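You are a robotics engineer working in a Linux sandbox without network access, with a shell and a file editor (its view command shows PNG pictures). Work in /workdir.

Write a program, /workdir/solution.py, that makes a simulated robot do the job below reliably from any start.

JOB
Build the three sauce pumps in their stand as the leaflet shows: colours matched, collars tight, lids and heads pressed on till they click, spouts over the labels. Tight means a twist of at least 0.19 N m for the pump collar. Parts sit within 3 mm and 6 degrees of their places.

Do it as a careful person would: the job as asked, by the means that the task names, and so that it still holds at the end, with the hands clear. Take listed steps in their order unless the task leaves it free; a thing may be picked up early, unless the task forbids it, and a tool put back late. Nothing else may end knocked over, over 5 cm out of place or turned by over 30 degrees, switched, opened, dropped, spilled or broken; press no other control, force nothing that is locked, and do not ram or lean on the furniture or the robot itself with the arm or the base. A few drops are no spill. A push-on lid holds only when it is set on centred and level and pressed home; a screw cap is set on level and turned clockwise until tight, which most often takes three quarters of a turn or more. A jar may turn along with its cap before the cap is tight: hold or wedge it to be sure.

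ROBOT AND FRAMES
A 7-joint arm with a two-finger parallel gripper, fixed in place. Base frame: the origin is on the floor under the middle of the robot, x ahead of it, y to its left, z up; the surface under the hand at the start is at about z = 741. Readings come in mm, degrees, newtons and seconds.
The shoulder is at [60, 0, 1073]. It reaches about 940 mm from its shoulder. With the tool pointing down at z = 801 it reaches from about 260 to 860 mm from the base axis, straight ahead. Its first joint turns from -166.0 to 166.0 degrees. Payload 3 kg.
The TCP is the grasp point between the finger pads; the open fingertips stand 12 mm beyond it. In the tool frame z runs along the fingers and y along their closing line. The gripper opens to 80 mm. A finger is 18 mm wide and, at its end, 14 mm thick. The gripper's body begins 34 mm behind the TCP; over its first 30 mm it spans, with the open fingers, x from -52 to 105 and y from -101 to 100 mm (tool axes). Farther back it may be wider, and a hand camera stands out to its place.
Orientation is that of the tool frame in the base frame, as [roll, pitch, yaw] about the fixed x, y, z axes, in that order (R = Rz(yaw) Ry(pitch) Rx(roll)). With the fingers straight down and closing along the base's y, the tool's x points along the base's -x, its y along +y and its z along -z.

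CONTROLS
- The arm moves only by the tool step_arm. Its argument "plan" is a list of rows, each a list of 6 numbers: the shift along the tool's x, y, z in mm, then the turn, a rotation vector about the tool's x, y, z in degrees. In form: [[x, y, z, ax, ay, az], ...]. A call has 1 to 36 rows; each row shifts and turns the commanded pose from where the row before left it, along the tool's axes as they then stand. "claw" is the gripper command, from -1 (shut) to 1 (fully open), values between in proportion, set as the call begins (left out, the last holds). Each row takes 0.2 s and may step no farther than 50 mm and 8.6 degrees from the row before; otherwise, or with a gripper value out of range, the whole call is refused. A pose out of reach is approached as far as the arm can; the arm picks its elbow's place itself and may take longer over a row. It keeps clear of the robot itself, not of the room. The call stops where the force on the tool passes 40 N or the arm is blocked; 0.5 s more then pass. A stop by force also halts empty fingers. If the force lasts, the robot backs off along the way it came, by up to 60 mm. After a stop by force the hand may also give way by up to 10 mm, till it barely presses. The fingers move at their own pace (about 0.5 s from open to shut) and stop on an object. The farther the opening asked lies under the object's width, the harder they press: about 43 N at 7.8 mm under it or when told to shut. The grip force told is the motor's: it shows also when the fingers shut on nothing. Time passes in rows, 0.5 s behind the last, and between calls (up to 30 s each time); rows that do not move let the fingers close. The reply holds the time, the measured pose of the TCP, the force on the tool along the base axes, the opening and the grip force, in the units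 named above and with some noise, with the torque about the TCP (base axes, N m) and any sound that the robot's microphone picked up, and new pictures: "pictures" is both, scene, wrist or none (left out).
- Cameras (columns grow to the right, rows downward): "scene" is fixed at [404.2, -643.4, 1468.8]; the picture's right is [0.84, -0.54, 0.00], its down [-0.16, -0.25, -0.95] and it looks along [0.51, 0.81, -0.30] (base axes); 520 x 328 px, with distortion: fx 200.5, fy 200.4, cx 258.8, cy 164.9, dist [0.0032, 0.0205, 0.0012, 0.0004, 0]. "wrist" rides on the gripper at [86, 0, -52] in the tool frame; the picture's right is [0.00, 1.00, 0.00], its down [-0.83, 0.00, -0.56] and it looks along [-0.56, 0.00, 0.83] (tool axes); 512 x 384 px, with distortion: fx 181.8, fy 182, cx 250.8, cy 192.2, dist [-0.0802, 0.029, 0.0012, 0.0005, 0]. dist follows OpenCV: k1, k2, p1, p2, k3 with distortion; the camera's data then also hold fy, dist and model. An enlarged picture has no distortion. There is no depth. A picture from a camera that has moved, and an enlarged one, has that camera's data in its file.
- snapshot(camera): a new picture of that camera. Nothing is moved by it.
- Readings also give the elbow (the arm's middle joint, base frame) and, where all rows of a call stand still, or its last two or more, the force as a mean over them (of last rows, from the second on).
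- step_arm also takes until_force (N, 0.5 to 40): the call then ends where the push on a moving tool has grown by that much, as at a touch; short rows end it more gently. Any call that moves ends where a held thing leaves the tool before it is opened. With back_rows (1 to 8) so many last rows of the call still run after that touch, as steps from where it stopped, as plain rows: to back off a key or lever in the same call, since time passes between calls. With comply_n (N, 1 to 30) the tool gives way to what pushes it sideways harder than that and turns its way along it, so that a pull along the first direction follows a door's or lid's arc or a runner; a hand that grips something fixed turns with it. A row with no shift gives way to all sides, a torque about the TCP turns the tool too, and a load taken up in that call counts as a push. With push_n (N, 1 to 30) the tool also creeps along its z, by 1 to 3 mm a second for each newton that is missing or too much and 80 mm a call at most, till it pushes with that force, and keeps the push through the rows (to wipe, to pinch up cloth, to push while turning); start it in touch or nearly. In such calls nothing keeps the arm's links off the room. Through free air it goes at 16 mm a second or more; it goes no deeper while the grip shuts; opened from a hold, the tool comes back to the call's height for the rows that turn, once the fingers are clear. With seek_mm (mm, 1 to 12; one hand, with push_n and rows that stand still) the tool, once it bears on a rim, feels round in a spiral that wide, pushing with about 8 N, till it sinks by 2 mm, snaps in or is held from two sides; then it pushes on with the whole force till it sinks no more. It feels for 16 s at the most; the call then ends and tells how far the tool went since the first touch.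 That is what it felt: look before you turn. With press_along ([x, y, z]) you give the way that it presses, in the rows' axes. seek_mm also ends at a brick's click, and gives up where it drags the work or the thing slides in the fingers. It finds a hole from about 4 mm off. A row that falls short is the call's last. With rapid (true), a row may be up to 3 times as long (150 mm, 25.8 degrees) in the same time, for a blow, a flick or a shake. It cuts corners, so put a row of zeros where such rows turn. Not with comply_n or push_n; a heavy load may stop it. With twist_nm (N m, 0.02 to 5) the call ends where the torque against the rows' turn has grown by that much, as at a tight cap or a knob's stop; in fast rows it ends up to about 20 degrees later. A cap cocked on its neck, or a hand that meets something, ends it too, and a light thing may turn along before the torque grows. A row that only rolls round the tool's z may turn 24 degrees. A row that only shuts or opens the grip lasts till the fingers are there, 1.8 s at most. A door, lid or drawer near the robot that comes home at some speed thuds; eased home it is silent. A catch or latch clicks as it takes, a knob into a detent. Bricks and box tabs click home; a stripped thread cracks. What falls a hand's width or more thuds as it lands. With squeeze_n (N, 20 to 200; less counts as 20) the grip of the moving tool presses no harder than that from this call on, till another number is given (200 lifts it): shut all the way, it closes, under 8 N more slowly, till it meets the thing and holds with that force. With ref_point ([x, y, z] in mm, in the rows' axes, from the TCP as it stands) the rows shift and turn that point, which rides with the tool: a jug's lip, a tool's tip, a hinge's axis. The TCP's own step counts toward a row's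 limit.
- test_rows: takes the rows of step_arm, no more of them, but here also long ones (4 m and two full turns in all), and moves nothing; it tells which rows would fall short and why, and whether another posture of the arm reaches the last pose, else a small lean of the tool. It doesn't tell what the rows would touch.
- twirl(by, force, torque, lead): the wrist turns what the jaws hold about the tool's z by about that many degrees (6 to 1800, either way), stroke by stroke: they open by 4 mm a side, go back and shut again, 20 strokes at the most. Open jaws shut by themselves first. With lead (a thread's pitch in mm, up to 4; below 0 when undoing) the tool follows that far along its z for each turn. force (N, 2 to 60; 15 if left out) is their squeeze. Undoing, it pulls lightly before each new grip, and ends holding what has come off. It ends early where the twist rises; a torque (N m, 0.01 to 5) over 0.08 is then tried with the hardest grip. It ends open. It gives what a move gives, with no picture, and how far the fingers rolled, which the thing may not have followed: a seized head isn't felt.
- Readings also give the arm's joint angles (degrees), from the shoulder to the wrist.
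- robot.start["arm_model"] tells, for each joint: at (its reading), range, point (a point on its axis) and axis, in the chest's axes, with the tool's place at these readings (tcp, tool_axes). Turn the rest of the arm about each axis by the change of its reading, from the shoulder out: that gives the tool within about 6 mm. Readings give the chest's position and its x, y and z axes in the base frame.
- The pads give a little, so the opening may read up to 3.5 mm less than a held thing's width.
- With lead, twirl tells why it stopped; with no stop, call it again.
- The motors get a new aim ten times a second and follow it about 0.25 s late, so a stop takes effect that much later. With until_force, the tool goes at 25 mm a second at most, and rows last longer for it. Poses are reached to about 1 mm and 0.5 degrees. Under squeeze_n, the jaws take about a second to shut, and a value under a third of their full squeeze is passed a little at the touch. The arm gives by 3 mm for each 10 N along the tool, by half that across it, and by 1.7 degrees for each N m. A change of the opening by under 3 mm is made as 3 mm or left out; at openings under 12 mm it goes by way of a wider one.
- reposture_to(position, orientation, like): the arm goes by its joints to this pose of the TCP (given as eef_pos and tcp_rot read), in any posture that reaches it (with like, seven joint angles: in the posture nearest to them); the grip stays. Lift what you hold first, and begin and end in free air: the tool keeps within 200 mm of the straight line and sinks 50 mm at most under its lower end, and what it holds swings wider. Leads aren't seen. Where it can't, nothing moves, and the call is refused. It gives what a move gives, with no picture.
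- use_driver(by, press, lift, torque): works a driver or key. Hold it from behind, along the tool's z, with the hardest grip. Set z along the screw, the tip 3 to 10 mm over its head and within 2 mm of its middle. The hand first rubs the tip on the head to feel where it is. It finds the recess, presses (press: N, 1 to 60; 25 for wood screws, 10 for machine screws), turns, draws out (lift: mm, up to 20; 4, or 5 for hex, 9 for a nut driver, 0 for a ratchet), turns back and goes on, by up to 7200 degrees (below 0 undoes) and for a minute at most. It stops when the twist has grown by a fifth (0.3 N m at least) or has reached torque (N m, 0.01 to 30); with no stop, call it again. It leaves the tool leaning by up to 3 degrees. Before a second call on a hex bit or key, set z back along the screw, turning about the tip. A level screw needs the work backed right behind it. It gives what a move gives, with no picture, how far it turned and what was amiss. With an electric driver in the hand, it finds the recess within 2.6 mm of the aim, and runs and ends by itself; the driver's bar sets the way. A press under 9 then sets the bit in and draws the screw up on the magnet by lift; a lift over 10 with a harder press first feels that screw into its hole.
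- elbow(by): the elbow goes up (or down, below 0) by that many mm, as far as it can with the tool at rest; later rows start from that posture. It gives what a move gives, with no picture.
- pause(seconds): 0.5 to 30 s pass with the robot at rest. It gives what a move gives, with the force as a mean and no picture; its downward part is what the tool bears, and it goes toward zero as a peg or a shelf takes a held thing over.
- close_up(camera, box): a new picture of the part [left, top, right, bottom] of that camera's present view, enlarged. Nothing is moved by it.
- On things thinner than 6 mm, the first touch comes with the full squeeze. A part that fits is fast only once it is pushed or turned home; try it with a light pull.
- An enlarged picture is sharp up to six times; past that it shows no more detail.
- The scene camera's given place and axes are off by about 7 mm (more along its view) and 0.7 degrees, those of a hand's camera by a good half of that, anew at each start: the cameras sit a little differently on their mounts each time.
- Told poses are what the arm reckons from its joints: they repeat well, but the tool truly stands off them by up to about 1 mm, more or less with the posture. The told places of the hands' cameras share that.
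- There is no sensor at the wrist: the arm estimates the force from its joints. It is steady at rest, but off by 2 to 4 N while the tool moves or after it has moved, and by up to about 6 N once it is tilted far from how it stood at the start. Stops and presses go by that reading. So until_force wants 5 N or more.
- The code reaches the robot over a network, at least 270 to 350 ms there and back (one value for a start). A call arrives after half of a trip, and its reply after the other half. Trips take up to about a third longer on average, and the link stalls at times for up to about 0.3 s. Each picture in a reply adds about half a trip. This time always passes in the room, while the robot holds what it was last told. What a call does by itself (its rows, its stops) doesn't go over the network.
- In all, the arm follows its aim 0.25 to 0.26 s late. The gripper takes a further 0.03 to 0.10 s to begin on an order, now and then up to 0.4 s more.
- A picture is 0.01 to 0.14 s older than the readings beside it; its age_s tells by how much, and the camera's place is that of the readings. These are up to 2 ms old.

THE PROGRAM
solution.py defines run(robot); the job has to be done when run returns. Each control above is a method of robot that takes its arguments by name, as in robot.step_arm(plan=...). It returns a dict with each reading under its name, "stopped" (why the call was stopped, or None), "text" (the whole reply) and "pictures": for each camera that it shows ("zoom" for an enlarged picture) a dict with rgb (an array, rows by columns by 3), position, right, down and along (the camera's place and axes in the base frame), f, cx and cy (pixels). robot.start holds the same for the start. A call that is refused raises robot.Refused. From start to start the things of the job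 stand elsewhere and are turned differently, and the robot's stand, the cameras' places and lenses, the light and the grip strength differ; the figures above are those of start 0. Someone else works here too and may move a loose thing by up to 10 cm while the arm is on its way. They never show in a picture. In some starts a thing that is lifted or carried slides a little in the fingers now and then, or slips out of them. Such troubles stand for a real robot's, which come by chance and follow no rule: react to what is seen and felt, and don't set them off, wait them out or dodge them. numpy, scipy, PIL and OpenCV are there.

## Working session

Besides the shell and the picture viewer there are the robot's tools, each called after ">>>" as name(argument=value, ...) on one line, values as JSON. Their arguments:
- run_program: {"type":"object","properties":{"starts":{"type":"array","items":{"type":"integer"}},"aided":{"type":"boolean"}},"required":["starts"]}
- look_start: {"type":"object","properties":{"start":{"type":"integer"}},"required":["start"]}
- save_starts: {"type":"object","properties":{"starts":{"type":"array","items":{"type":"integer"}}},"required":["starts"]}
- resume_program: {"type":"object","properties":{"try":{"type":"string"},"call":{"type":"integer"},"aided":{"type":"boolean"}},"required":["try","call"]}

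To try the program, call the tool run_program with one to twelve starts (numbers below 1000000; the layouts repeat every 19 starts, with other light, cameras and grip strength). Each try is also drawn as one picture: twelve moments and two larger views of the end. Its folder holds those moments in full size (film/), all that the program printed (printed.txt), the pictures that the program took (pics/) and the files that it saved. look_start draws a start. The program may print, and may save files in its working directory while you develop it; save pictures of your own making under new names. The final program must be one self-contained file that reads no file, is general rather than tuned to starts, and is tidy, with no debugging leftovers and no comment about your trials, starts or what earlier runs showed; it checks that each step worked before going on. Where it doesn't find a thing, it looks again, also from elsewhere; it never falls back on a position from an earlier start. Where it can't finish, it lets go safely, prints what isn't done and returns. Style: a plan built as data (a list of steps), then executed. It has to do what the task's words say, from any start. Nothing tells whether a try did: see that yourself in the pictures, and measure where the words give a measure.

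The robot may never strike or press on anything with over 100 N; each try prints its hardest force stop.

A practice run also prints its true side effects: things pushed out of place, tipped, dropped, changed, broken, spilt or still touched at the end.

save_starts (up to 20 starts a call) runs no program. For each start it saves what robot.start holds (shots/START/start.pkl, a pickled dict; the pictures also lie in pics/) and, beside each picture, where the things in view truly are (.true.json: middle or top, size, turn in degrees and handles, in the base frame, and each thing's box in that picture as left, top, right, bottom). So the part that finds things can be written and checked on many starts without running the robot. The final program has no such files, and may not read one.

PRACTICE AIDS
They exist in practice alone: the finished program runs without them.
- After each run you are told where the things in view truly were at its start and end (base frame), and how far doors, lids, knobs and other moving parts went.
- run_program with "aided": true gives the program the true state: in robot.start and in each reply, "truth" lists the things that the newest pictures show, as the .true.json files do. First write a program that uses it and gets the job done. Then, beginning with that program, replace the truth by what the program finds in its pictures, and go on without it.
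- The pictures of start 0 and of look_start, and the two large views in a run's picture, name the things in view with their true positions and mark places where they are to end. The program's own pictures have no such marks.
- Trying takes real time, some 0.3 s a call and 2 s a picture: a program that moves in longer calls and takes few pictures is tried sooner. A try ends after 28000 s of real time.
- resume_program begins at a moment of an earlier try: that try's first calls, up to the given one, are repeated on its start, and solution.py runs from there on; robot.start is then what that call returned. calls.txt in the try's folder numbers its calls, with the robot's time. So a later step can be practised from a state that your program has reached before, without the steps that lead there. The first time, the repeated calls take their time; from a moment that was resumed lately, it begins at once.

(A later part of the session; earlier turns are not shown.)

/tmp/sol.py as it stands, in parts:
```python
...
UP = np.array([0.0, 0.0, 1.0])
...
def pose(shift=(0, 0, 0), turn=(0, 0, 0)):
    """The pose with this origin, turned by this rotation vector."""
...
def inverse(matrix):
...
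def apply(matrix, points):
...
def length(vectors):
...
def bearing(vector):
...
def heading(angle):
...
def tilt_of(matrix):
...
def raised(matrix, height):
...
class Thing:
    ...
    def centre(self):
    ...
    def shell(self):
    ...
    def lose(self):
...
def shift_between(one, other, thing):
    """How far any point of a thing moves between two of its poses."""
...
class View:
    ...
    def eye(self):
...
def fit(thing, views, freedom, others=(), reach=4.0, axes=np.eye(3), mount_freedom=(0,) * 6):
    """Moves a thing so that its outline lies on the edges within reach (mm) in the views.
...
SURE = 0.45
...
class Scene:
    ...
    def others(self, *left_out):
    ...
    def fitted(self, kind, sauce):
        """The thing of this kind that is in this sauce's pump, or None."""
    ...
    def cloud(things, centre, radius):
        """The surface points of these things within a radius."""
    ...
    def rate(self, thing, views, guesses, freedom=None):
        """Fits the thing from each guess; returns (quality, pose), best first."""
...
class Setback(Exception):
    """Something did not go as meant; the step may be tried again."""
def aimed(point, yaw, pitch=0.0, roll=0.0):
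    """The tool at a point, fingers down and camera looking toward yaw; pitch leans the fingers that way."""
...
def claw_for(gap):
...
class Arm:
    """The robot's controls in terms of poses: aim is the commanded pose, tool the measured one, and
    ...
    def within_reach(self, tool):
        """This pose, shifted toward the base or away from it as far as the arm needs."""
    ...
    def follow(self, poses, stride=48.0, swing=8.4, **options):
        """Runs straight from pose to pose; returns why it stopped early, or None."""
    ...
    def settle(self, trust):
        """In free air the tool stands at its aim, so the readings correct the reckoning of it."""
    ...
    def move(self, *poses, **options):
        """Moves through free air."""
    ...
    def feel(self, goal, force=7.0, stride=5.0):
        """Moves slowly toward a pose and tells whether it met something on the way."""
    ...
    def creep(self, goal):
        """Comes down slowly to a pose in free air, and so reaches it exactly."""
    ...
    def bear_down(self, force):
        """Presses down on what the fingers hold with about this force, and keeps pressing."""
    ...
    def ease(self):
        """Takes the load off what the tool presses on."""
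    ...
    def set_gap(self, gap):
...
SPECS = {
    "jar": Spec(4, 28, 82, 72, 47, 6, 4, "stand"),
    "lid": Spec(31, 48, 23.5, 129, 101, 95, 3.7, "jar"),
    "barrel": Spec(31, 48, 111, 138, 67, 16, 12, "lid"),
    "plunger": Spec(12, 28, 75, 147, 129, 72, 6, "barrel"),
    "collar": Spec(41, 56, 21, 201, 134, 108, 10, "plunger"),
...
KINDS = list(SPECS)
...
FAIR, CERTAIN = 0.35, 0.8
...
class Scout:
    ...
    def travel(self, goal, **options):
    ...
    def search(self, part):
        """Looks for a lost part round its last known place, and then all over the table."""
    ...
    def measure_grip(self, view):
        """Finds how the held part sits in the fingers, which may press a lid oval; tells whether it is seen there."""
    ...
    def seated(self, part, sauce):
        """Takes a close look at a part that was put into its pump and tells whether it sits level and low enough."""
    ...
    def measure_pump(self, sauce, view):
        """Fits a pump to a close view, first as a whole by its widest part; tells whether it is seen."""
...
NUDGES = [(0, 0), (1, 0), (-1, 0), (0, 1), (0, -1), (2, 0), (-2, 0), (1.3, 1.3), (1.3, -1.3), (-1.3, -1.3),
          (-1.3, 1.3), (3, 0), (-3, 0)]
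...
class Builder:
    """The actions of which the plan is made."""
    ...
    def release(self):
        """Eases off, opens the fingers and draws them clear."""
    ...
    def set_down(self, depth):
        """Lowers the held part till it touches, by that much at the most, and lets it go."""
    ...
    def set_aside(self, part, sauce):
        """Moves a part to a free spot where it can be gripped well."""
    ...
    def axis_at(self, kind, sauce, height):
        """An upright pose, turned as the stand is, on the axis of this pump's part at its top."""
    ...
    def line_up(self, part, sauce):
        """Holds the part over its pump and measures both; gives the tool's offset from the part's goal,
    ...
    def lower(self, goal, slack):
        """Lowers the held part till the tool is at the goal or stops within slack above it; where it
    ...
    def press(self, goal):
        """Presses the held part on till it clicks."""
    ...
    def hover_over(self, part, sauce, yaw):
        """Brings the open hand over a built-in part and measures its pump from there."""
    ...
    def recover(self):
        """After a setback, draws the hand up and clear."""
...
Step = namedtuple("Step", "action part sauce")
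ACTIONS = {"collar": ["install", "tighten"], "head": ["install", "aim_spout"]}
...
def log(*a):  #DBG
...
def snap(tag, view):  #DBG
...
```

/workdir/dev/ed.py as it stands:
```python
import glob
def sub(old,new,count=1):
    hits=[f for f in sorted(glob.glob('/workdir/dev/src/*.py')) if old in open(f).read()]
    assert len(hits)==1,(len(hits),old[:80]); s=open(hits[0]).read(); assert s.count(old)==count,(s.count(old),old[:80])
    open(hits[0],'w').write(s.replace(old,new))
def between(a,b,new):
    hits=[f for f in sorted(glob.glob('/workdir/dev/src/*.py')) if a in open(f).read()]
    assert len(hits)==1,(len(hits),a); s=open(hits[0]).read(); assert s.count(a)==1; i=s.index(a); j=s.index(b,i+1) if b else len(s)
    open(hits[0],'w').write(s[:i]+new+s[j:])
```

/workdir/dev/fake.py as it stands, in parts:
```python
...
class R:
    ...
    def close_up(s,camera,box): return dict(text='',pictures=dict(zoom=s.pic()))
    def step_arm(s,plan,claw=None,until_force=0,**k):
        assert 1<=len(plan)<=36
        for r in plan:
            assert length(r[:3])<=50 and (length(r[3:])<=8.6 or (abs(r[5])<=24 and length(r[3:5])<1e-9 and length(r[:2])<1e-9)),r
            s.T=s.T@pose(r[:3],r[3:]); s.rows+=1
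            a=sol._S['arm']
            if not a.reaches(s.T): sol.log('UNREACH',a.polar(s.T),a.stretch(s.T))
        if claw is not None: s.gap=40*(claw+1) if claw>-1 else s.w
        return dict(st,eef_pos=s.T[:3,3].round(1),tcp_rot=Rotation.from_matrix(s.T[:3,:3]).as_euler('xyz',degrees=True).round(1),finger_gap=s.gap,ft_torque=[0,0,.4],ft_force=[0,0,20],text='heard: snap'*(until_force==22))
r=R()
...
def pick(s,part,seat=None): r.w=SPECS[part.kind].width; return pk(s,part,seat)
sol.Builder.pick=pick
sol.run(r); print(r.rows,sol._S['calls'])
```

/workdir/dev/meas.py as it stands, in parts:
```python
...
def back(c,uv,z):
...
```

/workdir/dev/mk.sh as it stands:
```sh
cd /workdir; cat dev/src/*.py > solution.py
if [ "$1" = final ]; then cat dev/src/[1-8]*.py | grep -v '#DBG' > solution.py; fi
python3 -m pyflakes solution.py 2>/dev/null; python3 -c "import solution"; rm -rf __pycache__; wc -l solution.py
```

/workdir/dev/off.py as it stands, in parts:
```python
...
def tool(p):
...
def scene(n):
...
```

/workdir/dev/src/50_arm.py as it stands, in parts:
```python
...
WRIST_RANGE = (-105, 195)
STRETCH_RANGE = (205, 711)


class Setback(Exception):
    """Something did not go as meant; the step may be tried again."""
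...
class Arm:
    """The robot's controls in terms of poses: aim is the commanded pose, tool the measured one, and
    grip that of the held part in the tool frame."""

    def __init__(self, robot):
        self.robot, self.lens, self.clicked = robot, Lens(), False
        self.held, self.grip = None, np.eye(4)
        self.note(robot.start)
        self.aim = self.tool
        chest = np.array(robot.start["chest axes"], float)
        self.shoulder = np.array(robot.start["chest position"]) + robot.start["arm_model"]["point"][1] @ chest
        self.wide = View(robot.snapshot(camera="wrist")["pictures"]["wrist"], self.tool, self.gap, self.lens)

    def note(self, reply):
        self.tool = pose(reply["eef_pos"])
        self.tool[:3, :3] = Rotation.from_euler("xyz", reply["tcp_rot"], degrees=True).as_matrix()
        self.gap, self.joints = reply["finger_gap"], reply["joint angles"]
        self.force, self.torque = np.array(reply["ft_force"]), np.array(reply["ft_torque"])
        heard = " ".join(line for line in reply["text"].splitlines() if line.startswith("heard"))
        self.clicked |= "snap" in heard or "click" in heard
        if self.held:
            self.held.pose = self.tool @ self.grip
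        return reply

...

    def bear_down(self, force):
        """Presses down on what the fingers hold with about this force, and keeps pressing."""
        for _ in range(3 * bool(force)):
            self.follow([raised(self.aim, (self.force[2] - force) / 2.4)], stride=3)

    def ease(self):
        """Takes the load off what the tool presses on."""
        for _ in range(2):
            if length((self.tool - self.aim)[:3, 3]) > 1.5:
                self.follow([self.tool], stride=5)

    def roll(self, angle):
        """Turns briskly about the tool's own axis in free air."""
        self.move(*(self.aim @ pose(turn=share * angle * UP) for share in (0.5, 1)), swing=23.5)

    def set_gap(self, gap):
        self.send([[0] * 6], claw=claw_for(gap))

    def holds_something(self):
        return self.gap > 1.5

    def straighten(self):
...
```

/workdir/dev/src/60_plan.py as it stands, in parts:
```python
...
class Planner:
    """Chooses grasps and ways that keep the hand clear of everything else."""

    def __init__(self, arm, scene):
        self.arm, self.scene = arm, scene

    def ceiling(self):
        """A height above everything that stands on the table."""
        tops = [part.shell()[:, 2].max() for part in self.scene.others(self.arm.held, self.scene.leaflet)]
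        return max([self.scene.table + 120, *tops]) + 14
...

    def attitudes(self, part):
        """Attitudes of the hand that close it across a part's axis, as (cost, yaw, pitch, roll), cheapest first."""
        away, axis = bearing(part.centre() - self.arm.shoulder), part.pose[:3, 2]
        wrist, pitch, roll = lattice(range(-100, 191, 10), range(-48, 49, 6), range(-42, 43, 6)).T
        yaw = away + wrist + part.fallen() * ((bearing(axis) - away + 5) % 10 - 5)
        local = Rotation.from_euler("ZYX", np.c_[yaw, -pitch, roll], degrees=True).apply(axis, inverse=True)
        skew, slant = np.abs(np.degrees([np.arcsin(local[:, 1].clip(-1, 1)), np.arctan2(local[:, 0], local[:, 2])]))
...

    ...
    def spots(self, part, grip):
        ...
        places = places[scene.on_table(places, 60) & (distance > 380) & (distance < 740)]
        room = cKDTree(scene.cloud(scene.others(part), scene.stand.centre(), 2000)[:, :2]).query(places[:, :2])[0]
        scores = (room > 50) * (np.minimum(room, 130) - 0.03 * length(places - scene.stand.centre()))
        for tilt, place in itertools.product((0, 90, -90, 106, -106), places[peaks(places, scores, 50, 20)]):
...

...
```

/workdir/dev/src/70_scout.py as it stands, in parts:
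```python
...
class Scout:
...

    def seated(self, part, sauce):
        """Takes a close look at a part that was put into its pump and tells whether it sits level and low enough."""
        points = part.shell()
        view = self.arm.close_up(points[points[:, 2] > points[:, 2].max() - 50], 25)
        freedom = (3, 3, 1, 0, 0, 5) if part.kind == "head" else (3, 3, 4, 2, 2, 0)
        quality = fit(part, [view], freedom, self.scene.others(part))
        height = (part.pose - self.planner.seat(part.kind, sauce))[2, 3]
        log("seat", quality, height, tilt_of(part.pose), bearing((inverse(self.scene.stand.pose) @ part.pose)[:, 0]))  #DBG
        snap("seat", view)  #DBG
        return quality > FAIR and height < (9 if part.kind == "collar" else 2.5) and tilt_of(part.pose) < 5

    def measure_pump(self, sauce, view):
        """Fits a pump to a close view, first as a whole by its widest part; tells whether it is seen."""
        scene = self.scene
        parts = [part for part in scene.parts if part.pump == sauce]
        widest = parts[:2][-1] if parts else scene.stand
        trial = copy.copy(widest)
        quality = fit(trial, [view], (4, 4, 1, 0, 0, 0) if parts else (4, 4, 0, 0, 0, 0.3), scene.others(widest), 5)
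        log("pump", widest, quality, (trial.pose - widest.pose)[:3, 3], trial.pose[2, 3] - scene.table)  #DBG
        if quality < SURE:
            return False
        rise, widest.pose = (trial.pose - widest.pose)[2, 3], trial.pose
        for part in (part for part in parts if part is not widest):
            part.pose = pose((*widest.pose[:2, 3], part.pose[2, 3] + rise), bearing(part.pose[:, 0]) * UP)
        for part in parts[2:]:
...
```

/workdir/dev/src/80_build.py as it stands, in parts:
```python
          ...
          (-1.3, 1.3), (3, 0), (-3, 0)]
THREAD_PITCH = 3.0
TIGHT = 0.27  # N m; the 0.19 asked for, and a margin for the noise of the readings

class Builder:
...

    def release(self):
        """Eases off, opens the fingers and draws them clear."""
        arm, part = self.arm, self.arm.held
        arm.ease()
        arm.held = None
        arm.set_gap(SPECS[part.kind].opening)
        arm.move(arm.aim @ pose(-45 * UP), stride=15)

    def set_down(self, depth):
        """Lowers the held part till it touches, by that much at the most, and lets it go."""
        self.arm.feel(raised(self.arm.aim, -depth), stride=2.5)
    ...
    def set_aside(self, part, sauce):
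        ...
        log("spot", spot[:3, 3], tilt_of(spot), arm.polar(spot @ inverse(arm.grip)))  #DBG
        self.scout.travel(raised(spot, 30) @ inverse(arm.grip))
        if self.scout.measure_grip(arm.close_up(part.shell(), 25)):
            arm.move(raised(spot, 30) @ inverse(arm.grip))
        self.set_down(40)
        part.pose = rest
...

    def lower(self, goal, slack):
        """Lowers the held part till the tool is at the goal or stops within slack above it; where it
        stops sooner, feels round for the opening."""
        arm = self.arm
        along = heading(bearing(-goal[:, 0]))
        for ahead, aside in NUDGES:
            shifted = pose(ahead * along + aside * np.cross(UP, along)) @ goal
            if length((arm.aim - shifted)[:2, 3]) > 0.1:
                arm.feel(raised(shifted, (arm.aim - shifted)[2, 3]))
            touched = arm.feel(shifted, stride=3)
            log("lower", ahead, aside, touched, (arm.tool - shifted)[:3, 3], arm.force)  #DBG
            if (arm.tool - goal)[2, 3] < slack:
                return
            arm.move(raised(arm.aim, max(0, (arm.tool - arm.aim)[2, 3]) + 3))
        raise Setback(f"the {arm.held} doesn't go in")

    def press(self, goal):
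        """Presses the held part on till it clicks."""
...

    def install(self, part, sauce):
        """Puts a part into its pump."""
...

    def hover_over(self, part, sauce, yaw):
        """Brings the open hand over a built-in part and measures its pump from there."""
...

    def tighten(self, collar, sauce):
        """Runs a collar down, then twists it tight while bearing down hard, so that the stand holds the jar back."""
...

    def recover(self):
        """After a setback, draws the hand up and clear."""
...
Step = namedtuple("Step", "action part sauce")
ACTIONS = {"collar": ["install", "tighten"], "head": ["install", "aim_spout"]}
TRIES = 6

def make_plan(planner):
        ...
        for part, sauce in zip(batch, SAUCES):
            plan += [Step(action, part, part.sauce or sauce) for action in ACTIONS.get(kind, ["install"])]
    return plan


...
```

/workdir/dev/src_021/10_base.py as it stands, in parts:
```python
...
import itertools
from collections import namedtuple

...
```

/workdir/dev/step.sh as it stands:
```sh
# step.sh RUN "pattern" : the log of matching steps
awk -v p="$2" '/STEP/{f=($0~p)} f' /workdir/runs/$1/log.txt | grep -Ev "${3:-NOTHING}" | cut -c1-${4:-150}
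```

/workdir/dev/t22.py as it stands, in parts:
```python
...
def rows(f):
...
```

```bash
cd /workdir/dev; cat > /tmp/p1.py <<'E'
from ed import *
sub('from collections import namedtuple','from collections import deque, namedtuple')
sub('''    """The robot's controls in terms of poses: aim is the commanded pose, tool the measured one, and
    grip that of the held part in the tool frame."""
''','''    """The robot's controls in terms of poses: aim is the commanded pose, tool the measured one, and grip
    that of the held part in the tool frame. The twists read with open fingers tell that reading's zero."""
''')
sub('''        self.held, self.grip = None, np.eye(4)
''','''        self.held, self.grip, self.idle_twists = None, np.eye(4), deque(maxlen=14)
''')
sub('''        heard = " ".join(''','''        if reply["gripper_force"] < 5:
            self.idle_twists.append(self.torque[2])
        heard = " ".join(''')
between('    def bear_down(self, force):','    def ease(self):','''    def bear_down(self, force):
        """Presses down on what the fingers hold with about this force, and keeps pressing."""
        for _ in range(3 * bool(force)):
            self.follow([raised(self.aim, (self.force[2] - force) / 2.4)], stride=3)

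    def twist(self, angles, force):
        """Turns what the fingers hold clockwise by these angles, bearing down on it with this force;
        gives the mean twist (N m) over the last of them."""
        twists = []
        self.bear_down(force)
        for angle in angles:
            sink = (force - self.force[2]) / 5 + THREAD_PITCH * angle / 360 if force else 0
            stopped = self.follow([self.aim @ pose(sink * UP, angle * UP)], swing=23.5, twist_nm=MOST_TWIST)
            if stopped:
                log("twist stopped", stopped[:60])  #DBG
                return MOST_TWIST * ("torque" in stopped)
            twists.append(self.torque[2] - np.mean(self.idle_twists))
        log("twist", self.tool[2, 3], self.force, np.array(twists), np.mean(self.idle_twists), np.mean(twists[-8:]))  #DBG
        return np.mean(twists[-8:])

''')
sub('''STRETCH_RANGE = (205, 711)
''','''STRETCH_RANGE = (205, 711)
THREAD_PITCH = 3.0
MOST_TWIST = 0.65
''')
sub('''THREAD_PITCH = 3.0
TIGHT = 0.27''','''TIGHT = 0.27''')
sub('''    def attitudes(self, part):''','''    def sits(self, part, sauce):
        """Whether a part stands in its seat, level and low enough."""
        offset = (part.pose - self.seat(part.kind, sauce))[:3, 3]
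        return length(offset[:2]) < 8 and offset[2] < (10 if part.kind == "collar" else 2.5) and tilt_of(part.pose) < 5

    def attitudes(self, part):''')
between('    def seated(self, part, sauce):','    def measure_pump(','''    def seated(self, part, sauce):
        """Takes a close look at a part that was put into its pump and tells whether it sits right."""
        points = part.shell()
        view = self.arm.close_up(points[points[:, 2] > points[:, 2].max() - 50], 25)
        quality = fit(part, [view], (3, 3, 4, 2, 2, 0), self.scene.others(part))
        log("seat", quality, (part.pose - self.planner.seat(part.kind, sauce))[:3, 3], tilt_of(part.pose))  #DBG
        snap("seat", view)  #DBG
        if quality < FAIR:
            part.lose()
        return quality >= FAIR and self.planner.sits(part, sauce)

    def spout_error(self, head):
        """Takes a close look at a built-in head and tells how far its spout is turned anticlockwise off the label."""
        view = self.arm.close_up(apply(head.pose, [55 * heading(angle) + 15 * UP for angle in range(0, 360, 30)]))
        guesses = [head.pose @ pose(turn=spin * UP) for spin in range(0, 360, 6)]
        quality, best = self.scene.rate(head, [view], guesses, (2, 2, 1, 0, 0, 5))[0]
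        log("spout", quality, bearing((inverse(self.scene.stand.pose) @ best)[:, 0]))  #DBG
        if quality < SURE:
            raise Setback(f"the {head} is not on its pump")
        head.pose = best
        snap("spout", view)  #DBG
        return bearing((inverse(self.scene.stand.pose) @ best)[:, 0])

''')
between('    def release(self):','    def set_down(','''    def release(self):
        """Eases off, opens the fingers and draws them clear."""
        arm, part = self.arm, self.arm.held
        arm.ease()
        arm.held = None
        arm.set_gap(SPECS[part.kind].opening)
        arm.follow([raised(arm.aim, 29), arm.within_reach(raised(arm.aim, 43))], stride=15)
        arm.settle(0.3)

''')
sub('''        self.scout.travel(raised(spot, 30) @ inverse(arm.grip))
        if self.scout.measure_grip(arm.close_up(part.shell(), 25)):
            arm.move(raised(spot, 30) @ inverse(arm.grip))
''','''        self.scout.travel(arm.within_reach(raised(spot, 130) @ inverse(arm.grip)))
        if arm.feel(raised(spot, 30) @ inverse(arm.grip)):
            self.planner.shunned.append(spot[:3, 3])
            raise Setback(f"something is in the way of putting the {part} down")
        if self.scout.measure_grip(arm.close_up(part.shell(), 25)) and shift_between(raised(spot, 30), part.pose, part) < 20:
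            arm.feel(raised(spot, 30) @ inverse(arm.grip))
''')
sub('''        self.arm, self.scene = arm, scene

    def ceiling''','''        self.arm, self.scene, self.shunned = arm, scene, []

    def ceiling''')
sub('''    """Chooses grasps and ways that keep the hand clear of everything else."""''',
'''    """Chooses grasps and ways that keep the hand clear of everything else; it puts nothing down at the
    shunned places, where the hand met something unseen."""''')
sub('''        room = cKDTree(scene.cloud(scene.others(part), scene.stand.centre(), 2000)[:, :2]).query(places[:, :2])[0]
''','''        taken = np.vstack([scene.cloud(scene.others(part), scene.stand.centre(), 2000), *self.shunned])
        room = cKDTree(taken[:, :2]).query(places[:, :2])[0]
''')
between('    def lower(self, goal, slack):','    def press(self','''    def lower(self, goal, slack):
        """Lowers the held part and tells whether the tool gets to the goal, or to within slack above it;
        where it stops sooner, it feels round for the opening."""
        arm = self.arm
        along = heading(bearing(-goal[:, 0]))
        for ahead, aside in NUDGES:
            shifted = pose(ahead * along + aside * np.cross(UP, along)) @ goal
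            if length((arm.aim - shifted)[:2, 3]) > 0.1:
                arm.feel(raised(shifted, (arm.aim - shifted)[2, 3]))
            touched = arm.feel(shifted, stride=3)
            log("lower", ahead, aside, touched, (arm.tool - shifted)[:3, 3], arm.force)  #DBG
            if not touched or arm.clicked or (arm.tool - goal)[2, 3] < slack:
                return True
            arm.move(raised(arm.aim, max(0, (arm.tool - arm.aim)[2, 3]) + 3))
        return False

''')
between('    def install(self, part, sauce):','    def hover_over(','''    def insert(self, part, sauce, offset):
        """Lowers a lined-up part into its seat and lets it go there. A collar that is over its plunger stays
        there in any case, as its thread may have caught."""
        spec = SPECS[part.kind]
        self.arm.clicked = False
        self.arm.creep(self.axis_at(spec.onto, sauce, spec.narrows + 3) @ offset)
        if part.kind == "collar" and not self.lower(self.axis_at("plunger", sauce, spec.narrows - 4) @ offset, 2):
            raise Setback("the collar doesn't go over the plunger")
        seat = self.axis_at("barrel" if part.kind == "collar" else spec.onto, sauce, spec.seat)
        if not self.lower(raised(seat, -5) @ offset, spec.slack + 5) and part.kind != "collar":
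            raise Setback(f"the {part} doesn't go in")
        if part.kind in SNAPPING:
            self.press(seat @ offset)
        self.release()
        part.pose = raised(seat, 6 * (part.kind == "collar"))
        if part.kind in LOOSE and not self.scout.seated(part, sauce):
            raise Setback(f"the {part} doesn't sit right")

    def install(self, part, sauce):
        """Puts a part into its pump, unless it has slipped into its seat already."""
        if part.pose is None:
            self.scout.search(part)
        if not self.arm.held and (part.kind in SNAPPING or not self.planner.sits(part, sauce)):
            self.pick(part, self.planner.seat(part.kind, sauce))
        if self.arm.held:
            offset = self.line_up(part, sauce)
            if offset is None:
                self.set_aside(part, sauce)
                raise Setback(f"the {part} needs a new grip")
            self.insert(part, sauce, offset)
        part.pump = sauce

    def turn(self, part, height, angles, push=0):
        """Grips a built-in part at this height and turns it clockwise by these angles; gives the twist that it took."""
        arm, spec = self.arm, SPECS[part.kind]
        if arm.feel(aimed(apply(part.pose, height * UP), bearing(-arm.aim[:, 0]))):
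            raise Setback(f"a finger met something at the {part}")
        arm.set_gap(0)
        log("closed", arm.gap)  #DBG
        twist = arm.twist(angles, push) if abs(arm.gap - spec.width) < 4.5 else 0
        arm.ease()
        arm.set_gap(spec.opening)
        arm.move(raised(arm.aim, 25), stride=15)
        return twist

''')
sub('''TIGHT = 0.27''','''SNAPPING, LOOSE = ("lid", "head"), ("jar", "barrel", "plunger")
TIGHT = 0.27''')
between('    def tighten(self, collar, sauce):','    def recover(self):','''    def thread_left(self, collar, sauce, wrist):
        """Looks at a collar from above, with the wrist turned so, and tells how many mm it has yet to go down."""
        self.hover_over(collar, sauce, bearing(collar.centre() - self.arm.shoulder) + wrist)
        return (collar.pose - self.scene.fitted("lid", sauce).pose)[2, 3] - SPECS["collar"].seat + SPECS["lid"].seat

    def tighten(self, collar, sauce):
        """Runs a collar down, then twists it tight while bearing down hard, so that the stand holds the jar back."""
        for _ in range(4):
            quarters = max(1, int(np.ceil((self.thread_left(collar, sauce, 185) + 0.3) / THREAD_PITCH * 4)))
            self.turn(collar, 27, [92] * min(quarters, 3), 12)
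            if quarters < 4:
                break
        for push in (27, 29, 31):
            if self.thread_left(collar, sauce, 20) < 2 and self.turn(collar, 27, [8] * 12, push) > TIGHT:
                return
        raise Setback("the collar doesn't get tight")

    def aim_spout(self, head, sauce):
        """Looks whether a spout is over its label, and turns the head till it is."""
        for _ in range(4):
            self.hover_over(head, sauce, bearing(head.pose[:, 1]))
            error = self.scout.spout_error(head)
            if abs(error) < 2.5:
                return
            self.hover_over(head, sauce, bearing(head.pose[:, 1]))
            self.turn(head, SPECS["head"].grip, [error])
            head.pose = head.pose @ pose(turn=-error * UP)
        raise Setback("the spout doesn't stay over its label")

''')
sub('''ACTIONS = {"collar": ["install", "tighten"], "head": ["install", "aim_spout"]}
''','')
sub('''            plan += [Step(action, part, part.sauce or sauce) for action in ACTIONS.get(kind, ["install"])]
    return plan
''','''            plan += [Step("install", part, part.sauce or sauce)] + [Step("tighten", part, sauce)] * (kind == "collar")
    return plan + [Step("aim_spout", part, part.sauce) for part in parts if part.kind == "head"]
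''')
E
PYTHONPATH=. python3 /tmp/p1.py && sed -i 's/ft_torque=\[0,0,.4\]/gripper_force=40*(s.gap==getattr(s,"w",0)),ft_torque=[0,0,.4*(s.gap==41)]/' fake.py && sh mk.sh && python3 fake.py 9; grep -h "torque" ../runs/022_start1/log.txt | head -2 | cut -c1-300; grep -h "gripper_force" -r ../runs/022_start1/*.txt | head -3; cat ../runs/022_start1/calls.txt | sed -n 300,303p | cut -c1-200
```

```text
1801 solution.py
Setback: the collar doesn't get tight
Setback: the collar doesn't get tight
Setback: the collar doesn't get tight
Setback: the collar doesn't get tight
Setback: the collar doesn't get tight
Setback: the collar doesn't get tight
Setback: the collar doesn't get tight
Setback: the collar doesn't get tight
Setback: the collar doesn't get tight
Setback: the collar doesn't get tight
Setback: the collar doesn't get tight
Setback: the collar doesn't get tight
Setback: the collar doesn't get tight
Setback: the collar doesn't get tight
Setback: the collar doesn't get tight
Setback: the collar doesn't get tight
Setback: the collar doesn't get tight
Setback: the collar doesn't get tight
Not done: tighten of the tomato collar
Not done: tighten of the mustard collar
Not done: tighten of the barbecue collar
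Not done: install of the barbecue head
Not done: install of the tomato head
Not done: install of the mustard head
Not done: aim_spout of the tomato head
Not done: aim_spout of the mustard head
Not done: aim_spout of the barbecue head
4439 1262
 328    > step_arm ['stopped in row 1: the torque grew by the amount asked; the commanded pose is now the measured one'] 40.60
 328 turned stopped in row 1: the torque grew by the amount asked; the commanded pose is now the measured one 135.51 [-0.7 -3.0 3.7] [0.43 0.36] 0.40
300 507.6 s step_arm
301 509.7 s step_arm
302 511.7 s step_arm
303 513.4 s step_arm
```

```bash
cd /workdir; grep -l "left the tool" runs/*/log.txt; for f in $(grep -l "left the tool" runs/*/log.txt); do grep -B4 -A8 "left the tool" $f | cut -c1-200; n=$(grep -m1 "left the tool" $f | awk '{print $1}'); awk -v n=$n '$1>=n-3 && $1<=n+1' $(dirname $f)/moves.txt | cut -c1-150; done
```

```text
runs/021_start16/log.txt
 179 confirm True [347.8 751.9 732.4] [0.03 0.18] 0.00
 179       true pump barrel [347.0, 751.0] [733.0, 846.0] yaw -152.00 tilt 0
 182 closed 30.70 [-0.80 -1.2 0.40]
 184 grip 1 0.97 [11.8 -0.8 111.1] [0.10 -0.47 -0.22] [0.15 0.03 0.00]
 185    > step_arm ['stopped in row 4: the held thing left the tool; the commanded pose is now the measured one'] 0.00
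 185 PRINT Setback: stopped in row 4: the held thing left the tool; the commanded pose is now the measured one
 186 grasp 11.00 25.00 1 [791.4 68.0 979.1 -0.1 -0.0 -6.0]
 188 doubt barrel [357.7 733.0 867.2] [347.3 752.0 732.4] 0.95
 188 grasp 11.00 25.00 1 [805.2 69.1 844.3 0.0 0.0 -6.0]
 191 confirm True [346.5 752.1 732.4] [-0.76 0.04] 0.00
 191       true pump barrel [346.0, 751.0] [733.0, 846.0] yaw -158.00 tilt 0
 193 confirm True [347.1 752.2 732.4] [0.54 0.17] 0.00
 193       true pump barrel [346.0, 751.0] [733.0, 846.0] yaw -158.00 tilt 0
 196 closed 30.40 [-0.80 -0.20 0.30]
182 step_arm 1 {'claw': -1.0} 317.9 [348.1, 752.0, 844.3] [179.7, 5.9, -111.1] F[-0.8, -1.2, 0.4] T[0.02, -0.01, 0.16] 30.7 q[68.2, 62.3, 1.5, 55.5, -
183 step_arm 4 {} 319.5 [348.1, 752.2, 876.4] [179.7, 5.9, -111.1] F[-0.6, 0.0, -2.5] T[-0.13, -0.01, -0.31] 30.7 q[68.1, 59.4, 1.7, 55.9, -1.4, 58.7,
185 step_arm 9 {} 321.9 [356.9, 733.7, 978.9] [-179.9, 5.9, -111.5] F[-0.7, -1.5, -0.5] T[0.13, -0.02, 0.03] 0.0 q[66.8, 48.9, 2.0, 59.5, -1.7, 65.8, 
186 step_arm 3 {} 323.3 [357.0, 733.4, 1007.3] [-179.9, 5.8, -111.5] F[-0.6, -1.1, -2.2] T[0.06, -0.1, -0.38] 0.0 q[66.8, 48.1, 2.1, 56.7, -1.8, 69.4,
```

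```bash
cd /workdir/dev; sed -i 's/^sol.run(r)/tl=sol.Builder.thread_left; sol.Builder.thread_left=lambda *a:0*tl(*a); sol.FAULTS=0\nsol.run(r)/' fake.py; cat > src/96_fault.py <<'E'
FAULTS = 1  #DBG
_F = dict(rng=None, count={}, which={})  #DBG
_send, _release, _line = Arm.send, Builder.release, Builder.line_up  #DBG
def _ln(s, part, sauce):  #DBG
    if _F["rng"] is None:  #DBG
        _F["rng"] = np.random.default_rng(int(abs(sum(s.arm.robot.start["eef_pos"])) * 10) + FAULTS); _F["which"] = {k: _F["rng"].integers(3) for k in KINDS}  #DBG
    n = _F["count"][part.kind] = _F["count"].get(part.kind, -1) + 1  #DBG
    _F["armed"] = FAULTS and n == _F["which"][part.kind]  #DBG
    return _line(s, part, sauce)  #DBG
def _sd(s, rows, **k):  #DBG
    if not _F.get("armed"): return _send(s, rows, **k)  #DBG
    _F["armed"] = False; cut = int(_F["rng"].choice([0, 0, 1, 1, 2, len(rows) // 2]))  #DBG
    if cut: _send(s, rows[:cut], **k)  #DBG
    log("PRINT FAULT drop", s.held, cut, s.held.pose[:3, 3])  #DBG
    _send(s, rows[cut:cut + 2], claw=claw_for(s.gap + 12)); _send(s, [[0] * 6], claw=-1)  #DBG
    return "the held thing left the tool"  #DBG
_aim = Builder.insert  #DBG
def _in(s, part, sauce, offset):  #DBG
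    return _aim(s, part, sauce, pose(turn=(0, 0, FAULTS and {"tomato": 14, "mustard": -9, "barbecue": 0}[sauce])) @ offset if part.kind == "head" else offset)  #DBG
Arm.send, Builder.line_up, Builder.insert = _sd, _ln, _in  #DBG
E
sh mk.sh && python3 fake.py 9
```

```text
1821 solution.py
The three pumps are built.
1771 428
```

>>> run_program(starts=[2,6,13,17], aided=true)

```text
start 2: the program ran to its end; ended at 1865 s after 1098 calls; force stops 0; side effects: none; picture: runs/023_start2/film.png
truly, at the start (base frame, mm): sauce stand middle [503.0, 525.0, 761.0], turned -53.0 degrees; tomato jar middle [126.0, 789.0, 785.0], turned 130.0 degrees; pump barrel middle [96.0, 421.0, 794.0], turned -29.0 degrees; pump plunger middle [441.0, 194.0, 790.0], turned -50.0 degrees; mustard jar middle [4.0, 678.0, 785.0], turned -47.0 degrees; pump barrel middle [181.0, 381.0, 794.0], turned -48.0 degrees; pump plunger middle [480.0, 148.0, 790.0], turned -50.0 degrees; barbecue jar middle [273.0, 763.0, 785.0], turned -116.0 degrees; pump barrel middle [102.0, 663.0, 794.0], turned -174.0 degrees; pump plunger middle [518.0, 103.0, 790.0], turned -50.0 degrees; tomato jar lid middle [556.0, 230.0, 750.0], turned -45.0 degrees; pump collar middle [317.0, 512.0, 750.0], turned -138.0 degrees; tomato pump head middle [286.0, 368.0, 749.0], turned 130.0 degrees; mustard jar lid middle [344.0, 253.0, 750.0], turned 124.0 degrees; pump collar middle [262.0, 629.0, 750.0], turned 7.0 degrees; mustard pump head middle [477.0, 305.0, 749.0], turned 163.0 degrees
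truly, at the end (base frame, mm): sauce stand middle [504.0, 525.0, 761.0], turned -53.0 degrees; tomato jar middle [439.0, 614.0, 791.0], turned -90.0 degrees; pump barrel middle [503.0, 527.0, 810.0], turned -14.0 degrees; pump plunger middle [503.0, 528.0, 857.0], turned -43.0 degrees; mustard jar middle [503.0, 526.0, 791.0], turned -113.0 degrees; pump barrel middle [682.0, 282.0, 750.0], turned 50.0 degrees; pump plunger middle [510.0, 182.0, 766.0], turned 11.0 degrees; barbecue jar middle [568.0, 437.0, 791.0], turned -155.0 degrees; pump barrel middle [440.0, 615.0, 810.0], turned -36.0 degrees; pump plunger middle [440.0, 614.0, 856.0], turned 152.0 degrees; tomato jar lid middle [439.0, 614.0, 845.0], turned 169.0 degrees; pump collar middle [504.0, 529.0, 879.0], turned -117.0 degrees; tomato pump head middle [421.0, 601.0, 904.0], turned -53.0 degrees; mustard jar lid middle [503.0, 526.0, 845.0], turned 134.0 degrees; pump collar middle [439.0, 614.0, 858.0], turned -176.0 degrees; mustard pump head middle [477.0, 305.0, 749.0], turned 163.0 degrees
Setback: the held thing left the tool
Setback: the held thing left the tool
Setback: the held thing left the tool
Setback: the barrel sits oddly in the hand
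Setback: the barrel sits oddly in the hand
Setback: the barrel sits oddly in the hand
Setback: the barrel sits oddly in the hand
Setback: the barrel needs a new grip
Setback: the held thing left the tool
Setback: the held thing left the tool
Setback: the collar doesn't get tight
Setback: the collar doesn't get tight
Setback: the collar doesn't get tight
Setback: the collar doesn't get tight
Setback: the collar doesn't get tight
Setback: the collar doesn't get tight
Not done: install of the barbecue barrel
Not done: install of the barbecue plunger
Not done: tighten of the mustard collar
Not done: install of the barbecue collar
Not done: tighten of the barbecue collar
Not done: install of the barbecue head
Not done: install of the mustard head
Not done: aim_spout of the mustard head
Not done: aim_spout of the barbecue head

start 6: the program ran to its end; ended at 1458 s after 747 calls; force stops 0; side effects: none; picture: runs/023_start6/film.png
truly, at the start (base frame, mm): sauce stand middle [384.0, 508.0, 773.0], turned -48.0 degrees; tomato jar middle [101.0, 801.0, 797.0], turned 29.0 degrees; pump barrel middle [278.0, 353.0, 806.0], turned -178.0 degrees; pump plunger middle [342.0, 261.0, 802.0], turned -63.0 degrees; mustard jar middle [135.0, 658.0, 797.0], turned 179.0 degrees; pump barrel middle [379.0, 761.0, 806.0], turned -67.0 degrees; pump plunger middle [369.0, 207.0, 802.0], turned -63.0 degrees; barbecue jar middle [257.0, 792.0, 797.0], turned -20.0 degrees; pump barrel middle [32.0, 512.0, 806.0], turned 167.0 degrees; pump plunger middle [396.0, 154.0, 802.0], turned -63.0 degrees; tomato jar lid middle [493.0, 249.0, 762.0], turned 136.0 degrees; pump collar middle [524.0, 572.0, 762.0], turned 119.0 degrees; tomato pump head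 middle [207.0, 467.0, 760.0], turned 148.0 degrees; mustard jar lid middle [597.0, 367.0, 762.0], turned 128.0 degrees; pump collar middle [325.0, 405.0, 762.0], turned -67.0 degrees; mustard pump head middle [208.0, 383.0, 760.0], turned -38.0 degrees
truly, at the end (base frame, mm): sauce stand middle [384.0, 508.0, 773.0], turned -48.0 degrees; tomato jar middle [175.0, 722.0, 787.0], turned 49.0 degrees; pump barrel middle [278.0, 353.0, 806.0], turned -178.0 degrees; pump plunger middle [342.0, 261.0, 802.0], turned -63.0 degrees; mustard jar middle [383.0, 509.0, 803.0], turned 140.0 degrees; pump barrel middle [458.0, 427.0, 822.0], turned -86.0 degrees; pump plunger middle [458.0, 427.0, 868.0], turned -63.0 degrees; barbecue jar middle [457.0, 427.0, 803.0], turned -24.0 degrees; pump barrel middle [383.0, 510.0, 822.0], turned 131.0 degrees; pump plunger middle [383.0, 511.0, 868.0], turned -55.0 degrees; tomato jar lid middle [493.0, 249.0, 762.0], turned 136.0 degrees; pump collar middle [524.0, 572.0, 762.0], turned 119.0 degrees; tomato pump head middle [207.0, 467.0, 760.0], turned 148.0 degrees; mustard jar lid middle [383.0, 509.0, 857.0], turned 166.0 degrees; pump collar middle [325.0, 405.0, 762.0], turned -67.0 degrees; mustard pump head middle [208.0, 383.0, 760.0], turned -38.0 degrees
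Setback: the held thing left the tool
Setback: there is no room to grip the tomato jar
Setback: there is no room to grip the tomato jar
Setback: the tomato jar is nowhere to be seen
Setback: the tomato jar is nowhere to be seen
Setback: the tomato jar is nowhere to be seen
Setback: the held thing left the tool
Setback: the held thing left the tool
Setback: the mustard pump is not where it was
Setback: the collar doesn't get tight
Setback: the collar doesn't get tight
Setback: the collar doesn't get tight
Setback: the mustard pump is not where it was
Setback: the mustard pump is not where it was
Setback: there is no room to grip the collar
Setback: there is no room to grip the collar
Setback: there is no room to grip the collar
Setback: there is no room to grip the collar
Setback: there is no room to grip the collar
Setback: there is no room to grip the collar
Not done: install of the tomato jar
Not done: install of the tomato lid
Not done: install of the tomato barrel
Not done: install of the tomato plunger
Not done: install of the tomato collar
Not done: tighten of the tomato collar
Not done: tighten of the mustard collar
Not done: install of the barbecue collar
Not done: tighten of the barbecue collar
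Not done: install of the barbecue head
Not done: install of the mustard head
Not done: install of the tomato head
Not done: aim_spout of the tomato head
Not done: aim_spout of the mustard head
Not done: aim_spout of the barbecue head

start 13: the program ran to its end; ended at 1434 s after 660 calls; force stops 0; side effects: none; picture: runs/023_start13/film.png
truly, at the start (base frame, mm): sauce stand middle [516.0, 563.0, 757.0], turned 125.0 degrees; tomato jar middle [106.0, 733.0, 781.0], turned -39.0 degrees; pump barrel middle [295.0, 580.0, 790.0], turned 66.0 degrees; pump plunger middle [482.0, 219.0, 786.0], turned -50.0 degrees; mustard jar middle [224.0, 648.0, 781.0], turned -54.0 degrees; pump barrel middle [343.0, 543.0, 790.0], turned -12.0 degrees; pump plunger middle [521.0, 173.0, 786.0], turned -50.0 degrees; barbecue jar middle [346.0, 766.0, 781.0], turned -107.0 degrees; pump barrel middle [87.0, 519.0, 790.0], turned 173.0 degrees; pump plunger middle [560.0, 128.0, 786.0], turned -50.0 degrees; tomato jar lid middle [650.0, 84.0, 746.0], turned 132.0 degrees; pump collar middle [386.0, 314.0, 746.0], turned 68.0 degrees; tomato pump head middle [505.0, 342.0, 744.0], turned 39.0 degrees; mustard jar lid middle [697.0, 357.0, 746.0], turned 87.0 degrees; pump collar middle [384.0, 458.0, 746.0], turned 161.0 degrees; mustard pump head middle [773.0, 181.0, 744.0], turned -6.0 degrees
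truly, at the end (base frame, mm): sauce stand middle [516.0, 563.0, 757.0], turned 125.0 degrees; tomato jar middle [579.0, 475.0, 787.0], turned 84.0 degrees; pump barrel middle [295.0, 580.0, 790.0], turned 66.0 degrees; pump plunger middle [452.0, 654.0, 852.0], turned 174.0 degrees; pump barrel middle [452.0, 654.0, 806.0], turned 115.0 degrees; pump plunger middle [520.0, 173.0, 786.0], turned -50.0 degrees; barbecue jar middle [452.0, 654.0, 787.0], turned 85.0 degrees; pump plunger middle [579.0, 475.0, 852.0], turned 130.0 degrees; tomato jar lid middle [579.0, 475.0, 841.0], turned -30.0 degrees; pump collar middle [579.0, 475.0, 854.0], turned -128.0 degrees; tomato pump head middle [598.0, 488.0, 899.0], turned 125.0 degrees; mustard jar lid middle [697.0, 357.0, 746.0], turned 87.0 degrees; pump collar middle [452.0, 654.0, 854.0], turned -58.0 degrees; mustard pump head middle [773.0, 181.0, 744.0], turned -6.0 degrees; barbecue jar lid middle [452.0, 654.0, 841.0], turned -179.0 degrees; pump collar middle [448.0, 402.0, 746.0], turned -19.0 degrees
Setback: the held thing left the tool
Setback: the mustard jar is nowhere to be seen
Setback: the mustard jar is nowhere to be seen
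Setback: the mustard jar is nowhere to be seen
Setback: the mustard jar is nowhere to be seen
Setback: the mustard jar is nowhere to be seen
Setback: the held thing left the tool
Setback: the held thing left the tool
Setback: the held thing left the tool
Setback: the held thing left the tool
Not done: install of the mustard jar
Not done: install of the mustard lid
Not done: install of the mustard barrel
Not done: install of the mustard plunger
Not done: install of the mustard collar
Not done: tighten of the mustard collar
Not done: install of the mustard head
Not done: aim_spout of the mustard head

start 17: the program ran to its end; ended at 580 s after 266 calls; force stops 0; side effects: pump barrel tomato is still touched; picture: runs/023_start17/film.png
truly, at the start (base frame, mm): sauce stand middle [203.0, 593.0, 761.0], turned -40.0 degrees; tomato jar middle [-138.0, 788.0, 785.0], turned 32.0 degrees; pump barrel middle [-20.0, 658.0, 794.0], turned 42.0 degrees; pump plunger middle [220.0, 307.0, 790.0], turned -39.0 degrees; mustard jar middle [-10.0, 764.0, 785.0], turned -41.0 degrees; pump barrel middle [18.0, 484.0, 794.0], turned 114.0 degrees; pump plunger middle [267.0, 269.0, 790.0], turned -39.0 degrees; barbecue jar middle [73.0, 858.0, 785.0], turned 161.0 degrees; pump barrel middle [273.0, 391.0, 794.0], turned 150.0 degrees; pump plunger middle [313.0, 231.0, 790.0], turned -39.0 degrees; tomato jar lid middle [383.0, 342.0, 750.0], turned -37.0 degrees; pump collar middle [84.0, 394.0, 750.0], turned 23.0 degrees; tomato pump head middle [91.0, 532.0, 748.0], turned 135.0 degrees; mustard jar lid middle [540.0, 554.0, 750.0], turned 74.0 degrees; pump collar middle [370.0, 453.0, 750.0], turned -133.0 degrees; mustard pump head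 middle [134.0, 284.0, 748.0], turned 36.0 degrees
truly, at the end (base frame, mm): sauce stand middle [203.0, 593.0, 761.0], turned -40.0 degrees; tomato jar middle [120.0, 663.0, 791.0], turned 23.0 degrees; pump barrel middle [-41.0, 628.0, 954.0], turned 148.0 degrees; pump plunger middle [220.0, 307.0, 790.0], turned -39.0 degrees; mustard jar middle [-18.0, 768.0, 775.0], turned -121.0 degrees; pump barrel middle [119.0, 663.0, 810.0], turned 102.0 degrees; pump plunger middle [267.0, 269.0, 790.0], turned -39.0 degrees; barbecue jar middle [286.0, 522.0, 791.0], turned 174.0 degrees; pump barrel middle [273.0, 391.0, 794.0], turned 150.0 degrees; pump plunger middle [313.0, 231.0, 790.0], turned -39.0 degrees; tomato jar lid middle [120.0, 663.0, 845.0], turned 13.0 degrees; pump collar middle [84.0, 394.0, 750.0], turned 23.0 degrees; tomato pump head middle [91.0, 532.0, 748.0], turned 135.0 degrees; mustard jar lid middle [540.0, 554.0, 750.0], turned 74.0 degrees; pump collar middle [370.0, 453.0, 750.0], turned -133.0 degrees; mustard pump head middle [134.0, 284.0, 748.0], turned 36.0 degrees
Setback: the held thing left the tool
Setback: there is no room to grip the mustard jar
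Setback: there is no room to grip the mustard jar
Setback: there is no room to grip the mustard jar
Setback: there is no room to grip the mustard jar
Setback: there is no room to grip the mustard jar
Setback: the held thing left the tool
Setback: stopped in row 4: the held thing left the tool; the commanded pose is now the measured one
Setback: there is no room to put the barrel down
Setback: there is no room to put the barrel down
Setback: there is no room to put the barrel down
Setback: there is no room to put the barrel down
Setback: there is no room to put the barrel down
Setback: there is no room to put the barrel down
Setback: there is no room to put the barrel down
Setback: there is no room to put the barrel down
Setback: there is no room to put the barrel down
Setback: there is no room to put the barrel down
Not done: install of the mustard jar
Not done: install of the mustard lid
Not done: install of the mustard barrel
Not done: install of the barbecue barrel
Not done: install of the tomato plunger
Not done: install of the mustard plunger
Not done: install of the barbecue plunger
Not done: install of the tomato collar
Not done: tighten of the tomato collar
Not done: install of the mustard collar
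Not done: tighten of the mustard collar
Not done: install of the barbecue collar
Not done: tighten of the barbecue collar
Not done: install of the barbecue head
Not done: install of the tomato head
Not done: install of the mustard head
Not done: aim_spout of the tomato head
Not done: aim_spout of the mustard head
Not done: aim_spout of the barbecue head
```

```bash
cd /workdir; sh dev/step.sh 023_start17 "barrel" "true (mus|tom|bar)|no room to put" 170 | head -60;  n=$(grep -m1 "row 4: the held" runs/023_start17/log.txt | awk '{print $1}'); awk -v n=$n '$1>=n-3 && $1<=n+1' runs/023_start17/moves.txt | cut -c1-130
```

```text
 175 STEP install barrel tomato
 175 grasp 0.00 25.00 1 [485.4 94.9 847.6 0.0 0.0 -0.0]
 177 doubt barrel [-19.2 657.8 736.6] [-19.2 657.8 736.6] 0.27
 178 confirm True [18.4 484.0 736.6] [-0.48 0.25] 0.00
 178       true pump barrel [18.0, 484.0] [737.0, 850.0] yaw 114.00 tilt 0
 180 confirm True [18.3 484.1 736.6] [-0.10 0.07] 0.00
 180       true pump barrel [18.0, 484.0] [737.0, 850.0] yaw 114.00 tilt 0
 183 closed 30.40 [-2.3 -0.2 2.3]
 185 grip 1 0.96 [0.0 1.0 110.4] [-0.73 1.0 -0.69] [-0.78 -0.27 0.00]
 187 grip 1 0.98 [0.2 0.9 110.4] [0.20 -0.14 -0.02] [0.05 0.10 -0.00]
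 187 pump tomato lid 0.95 [0.18 -0.27 0.11] 95.11
 187       true pump barrel [120.0, 663.0] [875.0, 988.0] yaw 103.00 tilt 0
 190 lower 0 0 True [0.7 0.5 12.1] [-2.7 0.6 4.4]
 193 seat 1.00 [0.26 0.01 0.34] 0.29
 193       true pump barrel [119.0, 663.0] [753.0, 866.0] yaw 102.00 tilt 0
 193 STEP install barrel mustard
 193 STEP install barrel barbecue
 193 grasp 0.00 25.00 1 [662.5 96.9 847.6 0.0 0.0 -0.0]
 195 doubt barrel [-19.2 657.8 736.6] [-19.2 657.8 736.6] 0.28
 196 confirm False
 196       true pump barrel [-29.0, 615.0] [721.0, 806.0] yaw 5.00 tilt 68
 201 verify 0.29 0.17 [177.8 737.2 793.1] 0.00
 204 verify 0.98 0.89 [-27.3 615.4 763.8] 67.76
 204 grasp 54.71 4.12 1 [573.1 100.2 785.5 -25.6 -10.4 -21.6]
 207 confirm True [-14.8 665.7 742.4] [-1.4 -0.07] 67.76
 209 confirm True [-28.9 667.7 742.4] [-14.1 2.0] 67.76
 212 closed 31.00 [-1.9 0.1 1.7]
 214 grip 44 0.74 [-85.9 -4.5 80.6] [-7.5 -4.5 -1.5] [2.9 -2.5 -0.0]
 215 PRINT FAULT drop barrel 1 [-23.4 673.6 814.3]
 217 PRINT Setback: the held thing left the tool
 223    > elbow ['out of reach, approached as far as the arm can: row 1'] 79.40
 226 verify 0.99 0.85 [-41.7 629.3 763.3] 67.77
 226 grasp 21.76 5.68 1 [604.6 102.8 784.3 -52.2 -0.0 -0.0]
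 229 confirm True [-8.9 669.2 741.9] [-0.37 -0.51] 67.77
 231 confirm True [-9.0 669.2 741.9] [-0.14 0.03] 67.77
 234 closed 30.20 [-3.8 0.1 3.5]
 235    > step_arm ['stopped in row 4: the held thing left the tool; the commanded pose is now the measured one'] 0.00
 235 PRINT Setback: stopped in row 4: the held thing left the tool; the commanded pose is now the measured one
 239    > elbow ['out of reach, approached as far as the arm can: row 1'] 79.90
 242    > elbow ['out of reach, approached as far as the arm can: row 1'] 79.90
 245 verify 0.99 0.93 [-39.5 628.7 763.4] 67.78
 245 grasp 21.63 5.73 1 [603.2 102.6 784.3 -51.4 -0.0 -0.0]
 248 confirm True [-7.0 669.5 742.0] [-0.23 -0.04] 67.78
 250 confirm True [-7.3 669.4 742.0] [-0.28 -0.08] 67.78
 253 closed 31.00 [-3.1 -0.3 2.1]
 255 grip 44 0.84 [-104.3 -0.3 38.2] [-1.2 -0.3 -2.9] [-0.4 -1.5 0.0]
232 step_arm 1 {'claw': 0.19999999999999996} 505.2 [-73.9, 589.6, 822.5] [-179.8, -0.2, -129.3] F[-3.1, -0.6, 2.6] T[0.07, -0.41, 
233 step_arm 10 {'until_force': 7.0} 508.0 [-74.6, 589.6, 784.3] [-179.8, -0.2, -129.3] F[-2.1, 0.2, 2.5] T[-0.09, -0.28, 0.11] 48
234 step_arm 1 {'claw': -1.0} 509.7 [-74.5, 589.6, 784.4] [179.9, 0.0, -129.3] F[-3.8, 0.1, 3.5] T[-0.15, -0.4, 0.12] 30.2 q[89.4,
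235 step_arm 4 {} 511.6 [-74.3, 589.3, 816.8] [179.9, 0.0, -129.4] F[-1.4, -0.3, -0.1] T[-0.01, -0.28, -0.06] 0.0 q[88.3, 32.6, 14
236 step_arm 10 {} 514.4 [-74.0, 588.7, 927.3] [179.9, 0.0, -129.4] F[-2.1, -0.8, 2.0] T[0.07, -0.3, -0.01] 0.0 q[85.3, 20.5, 18.4
```

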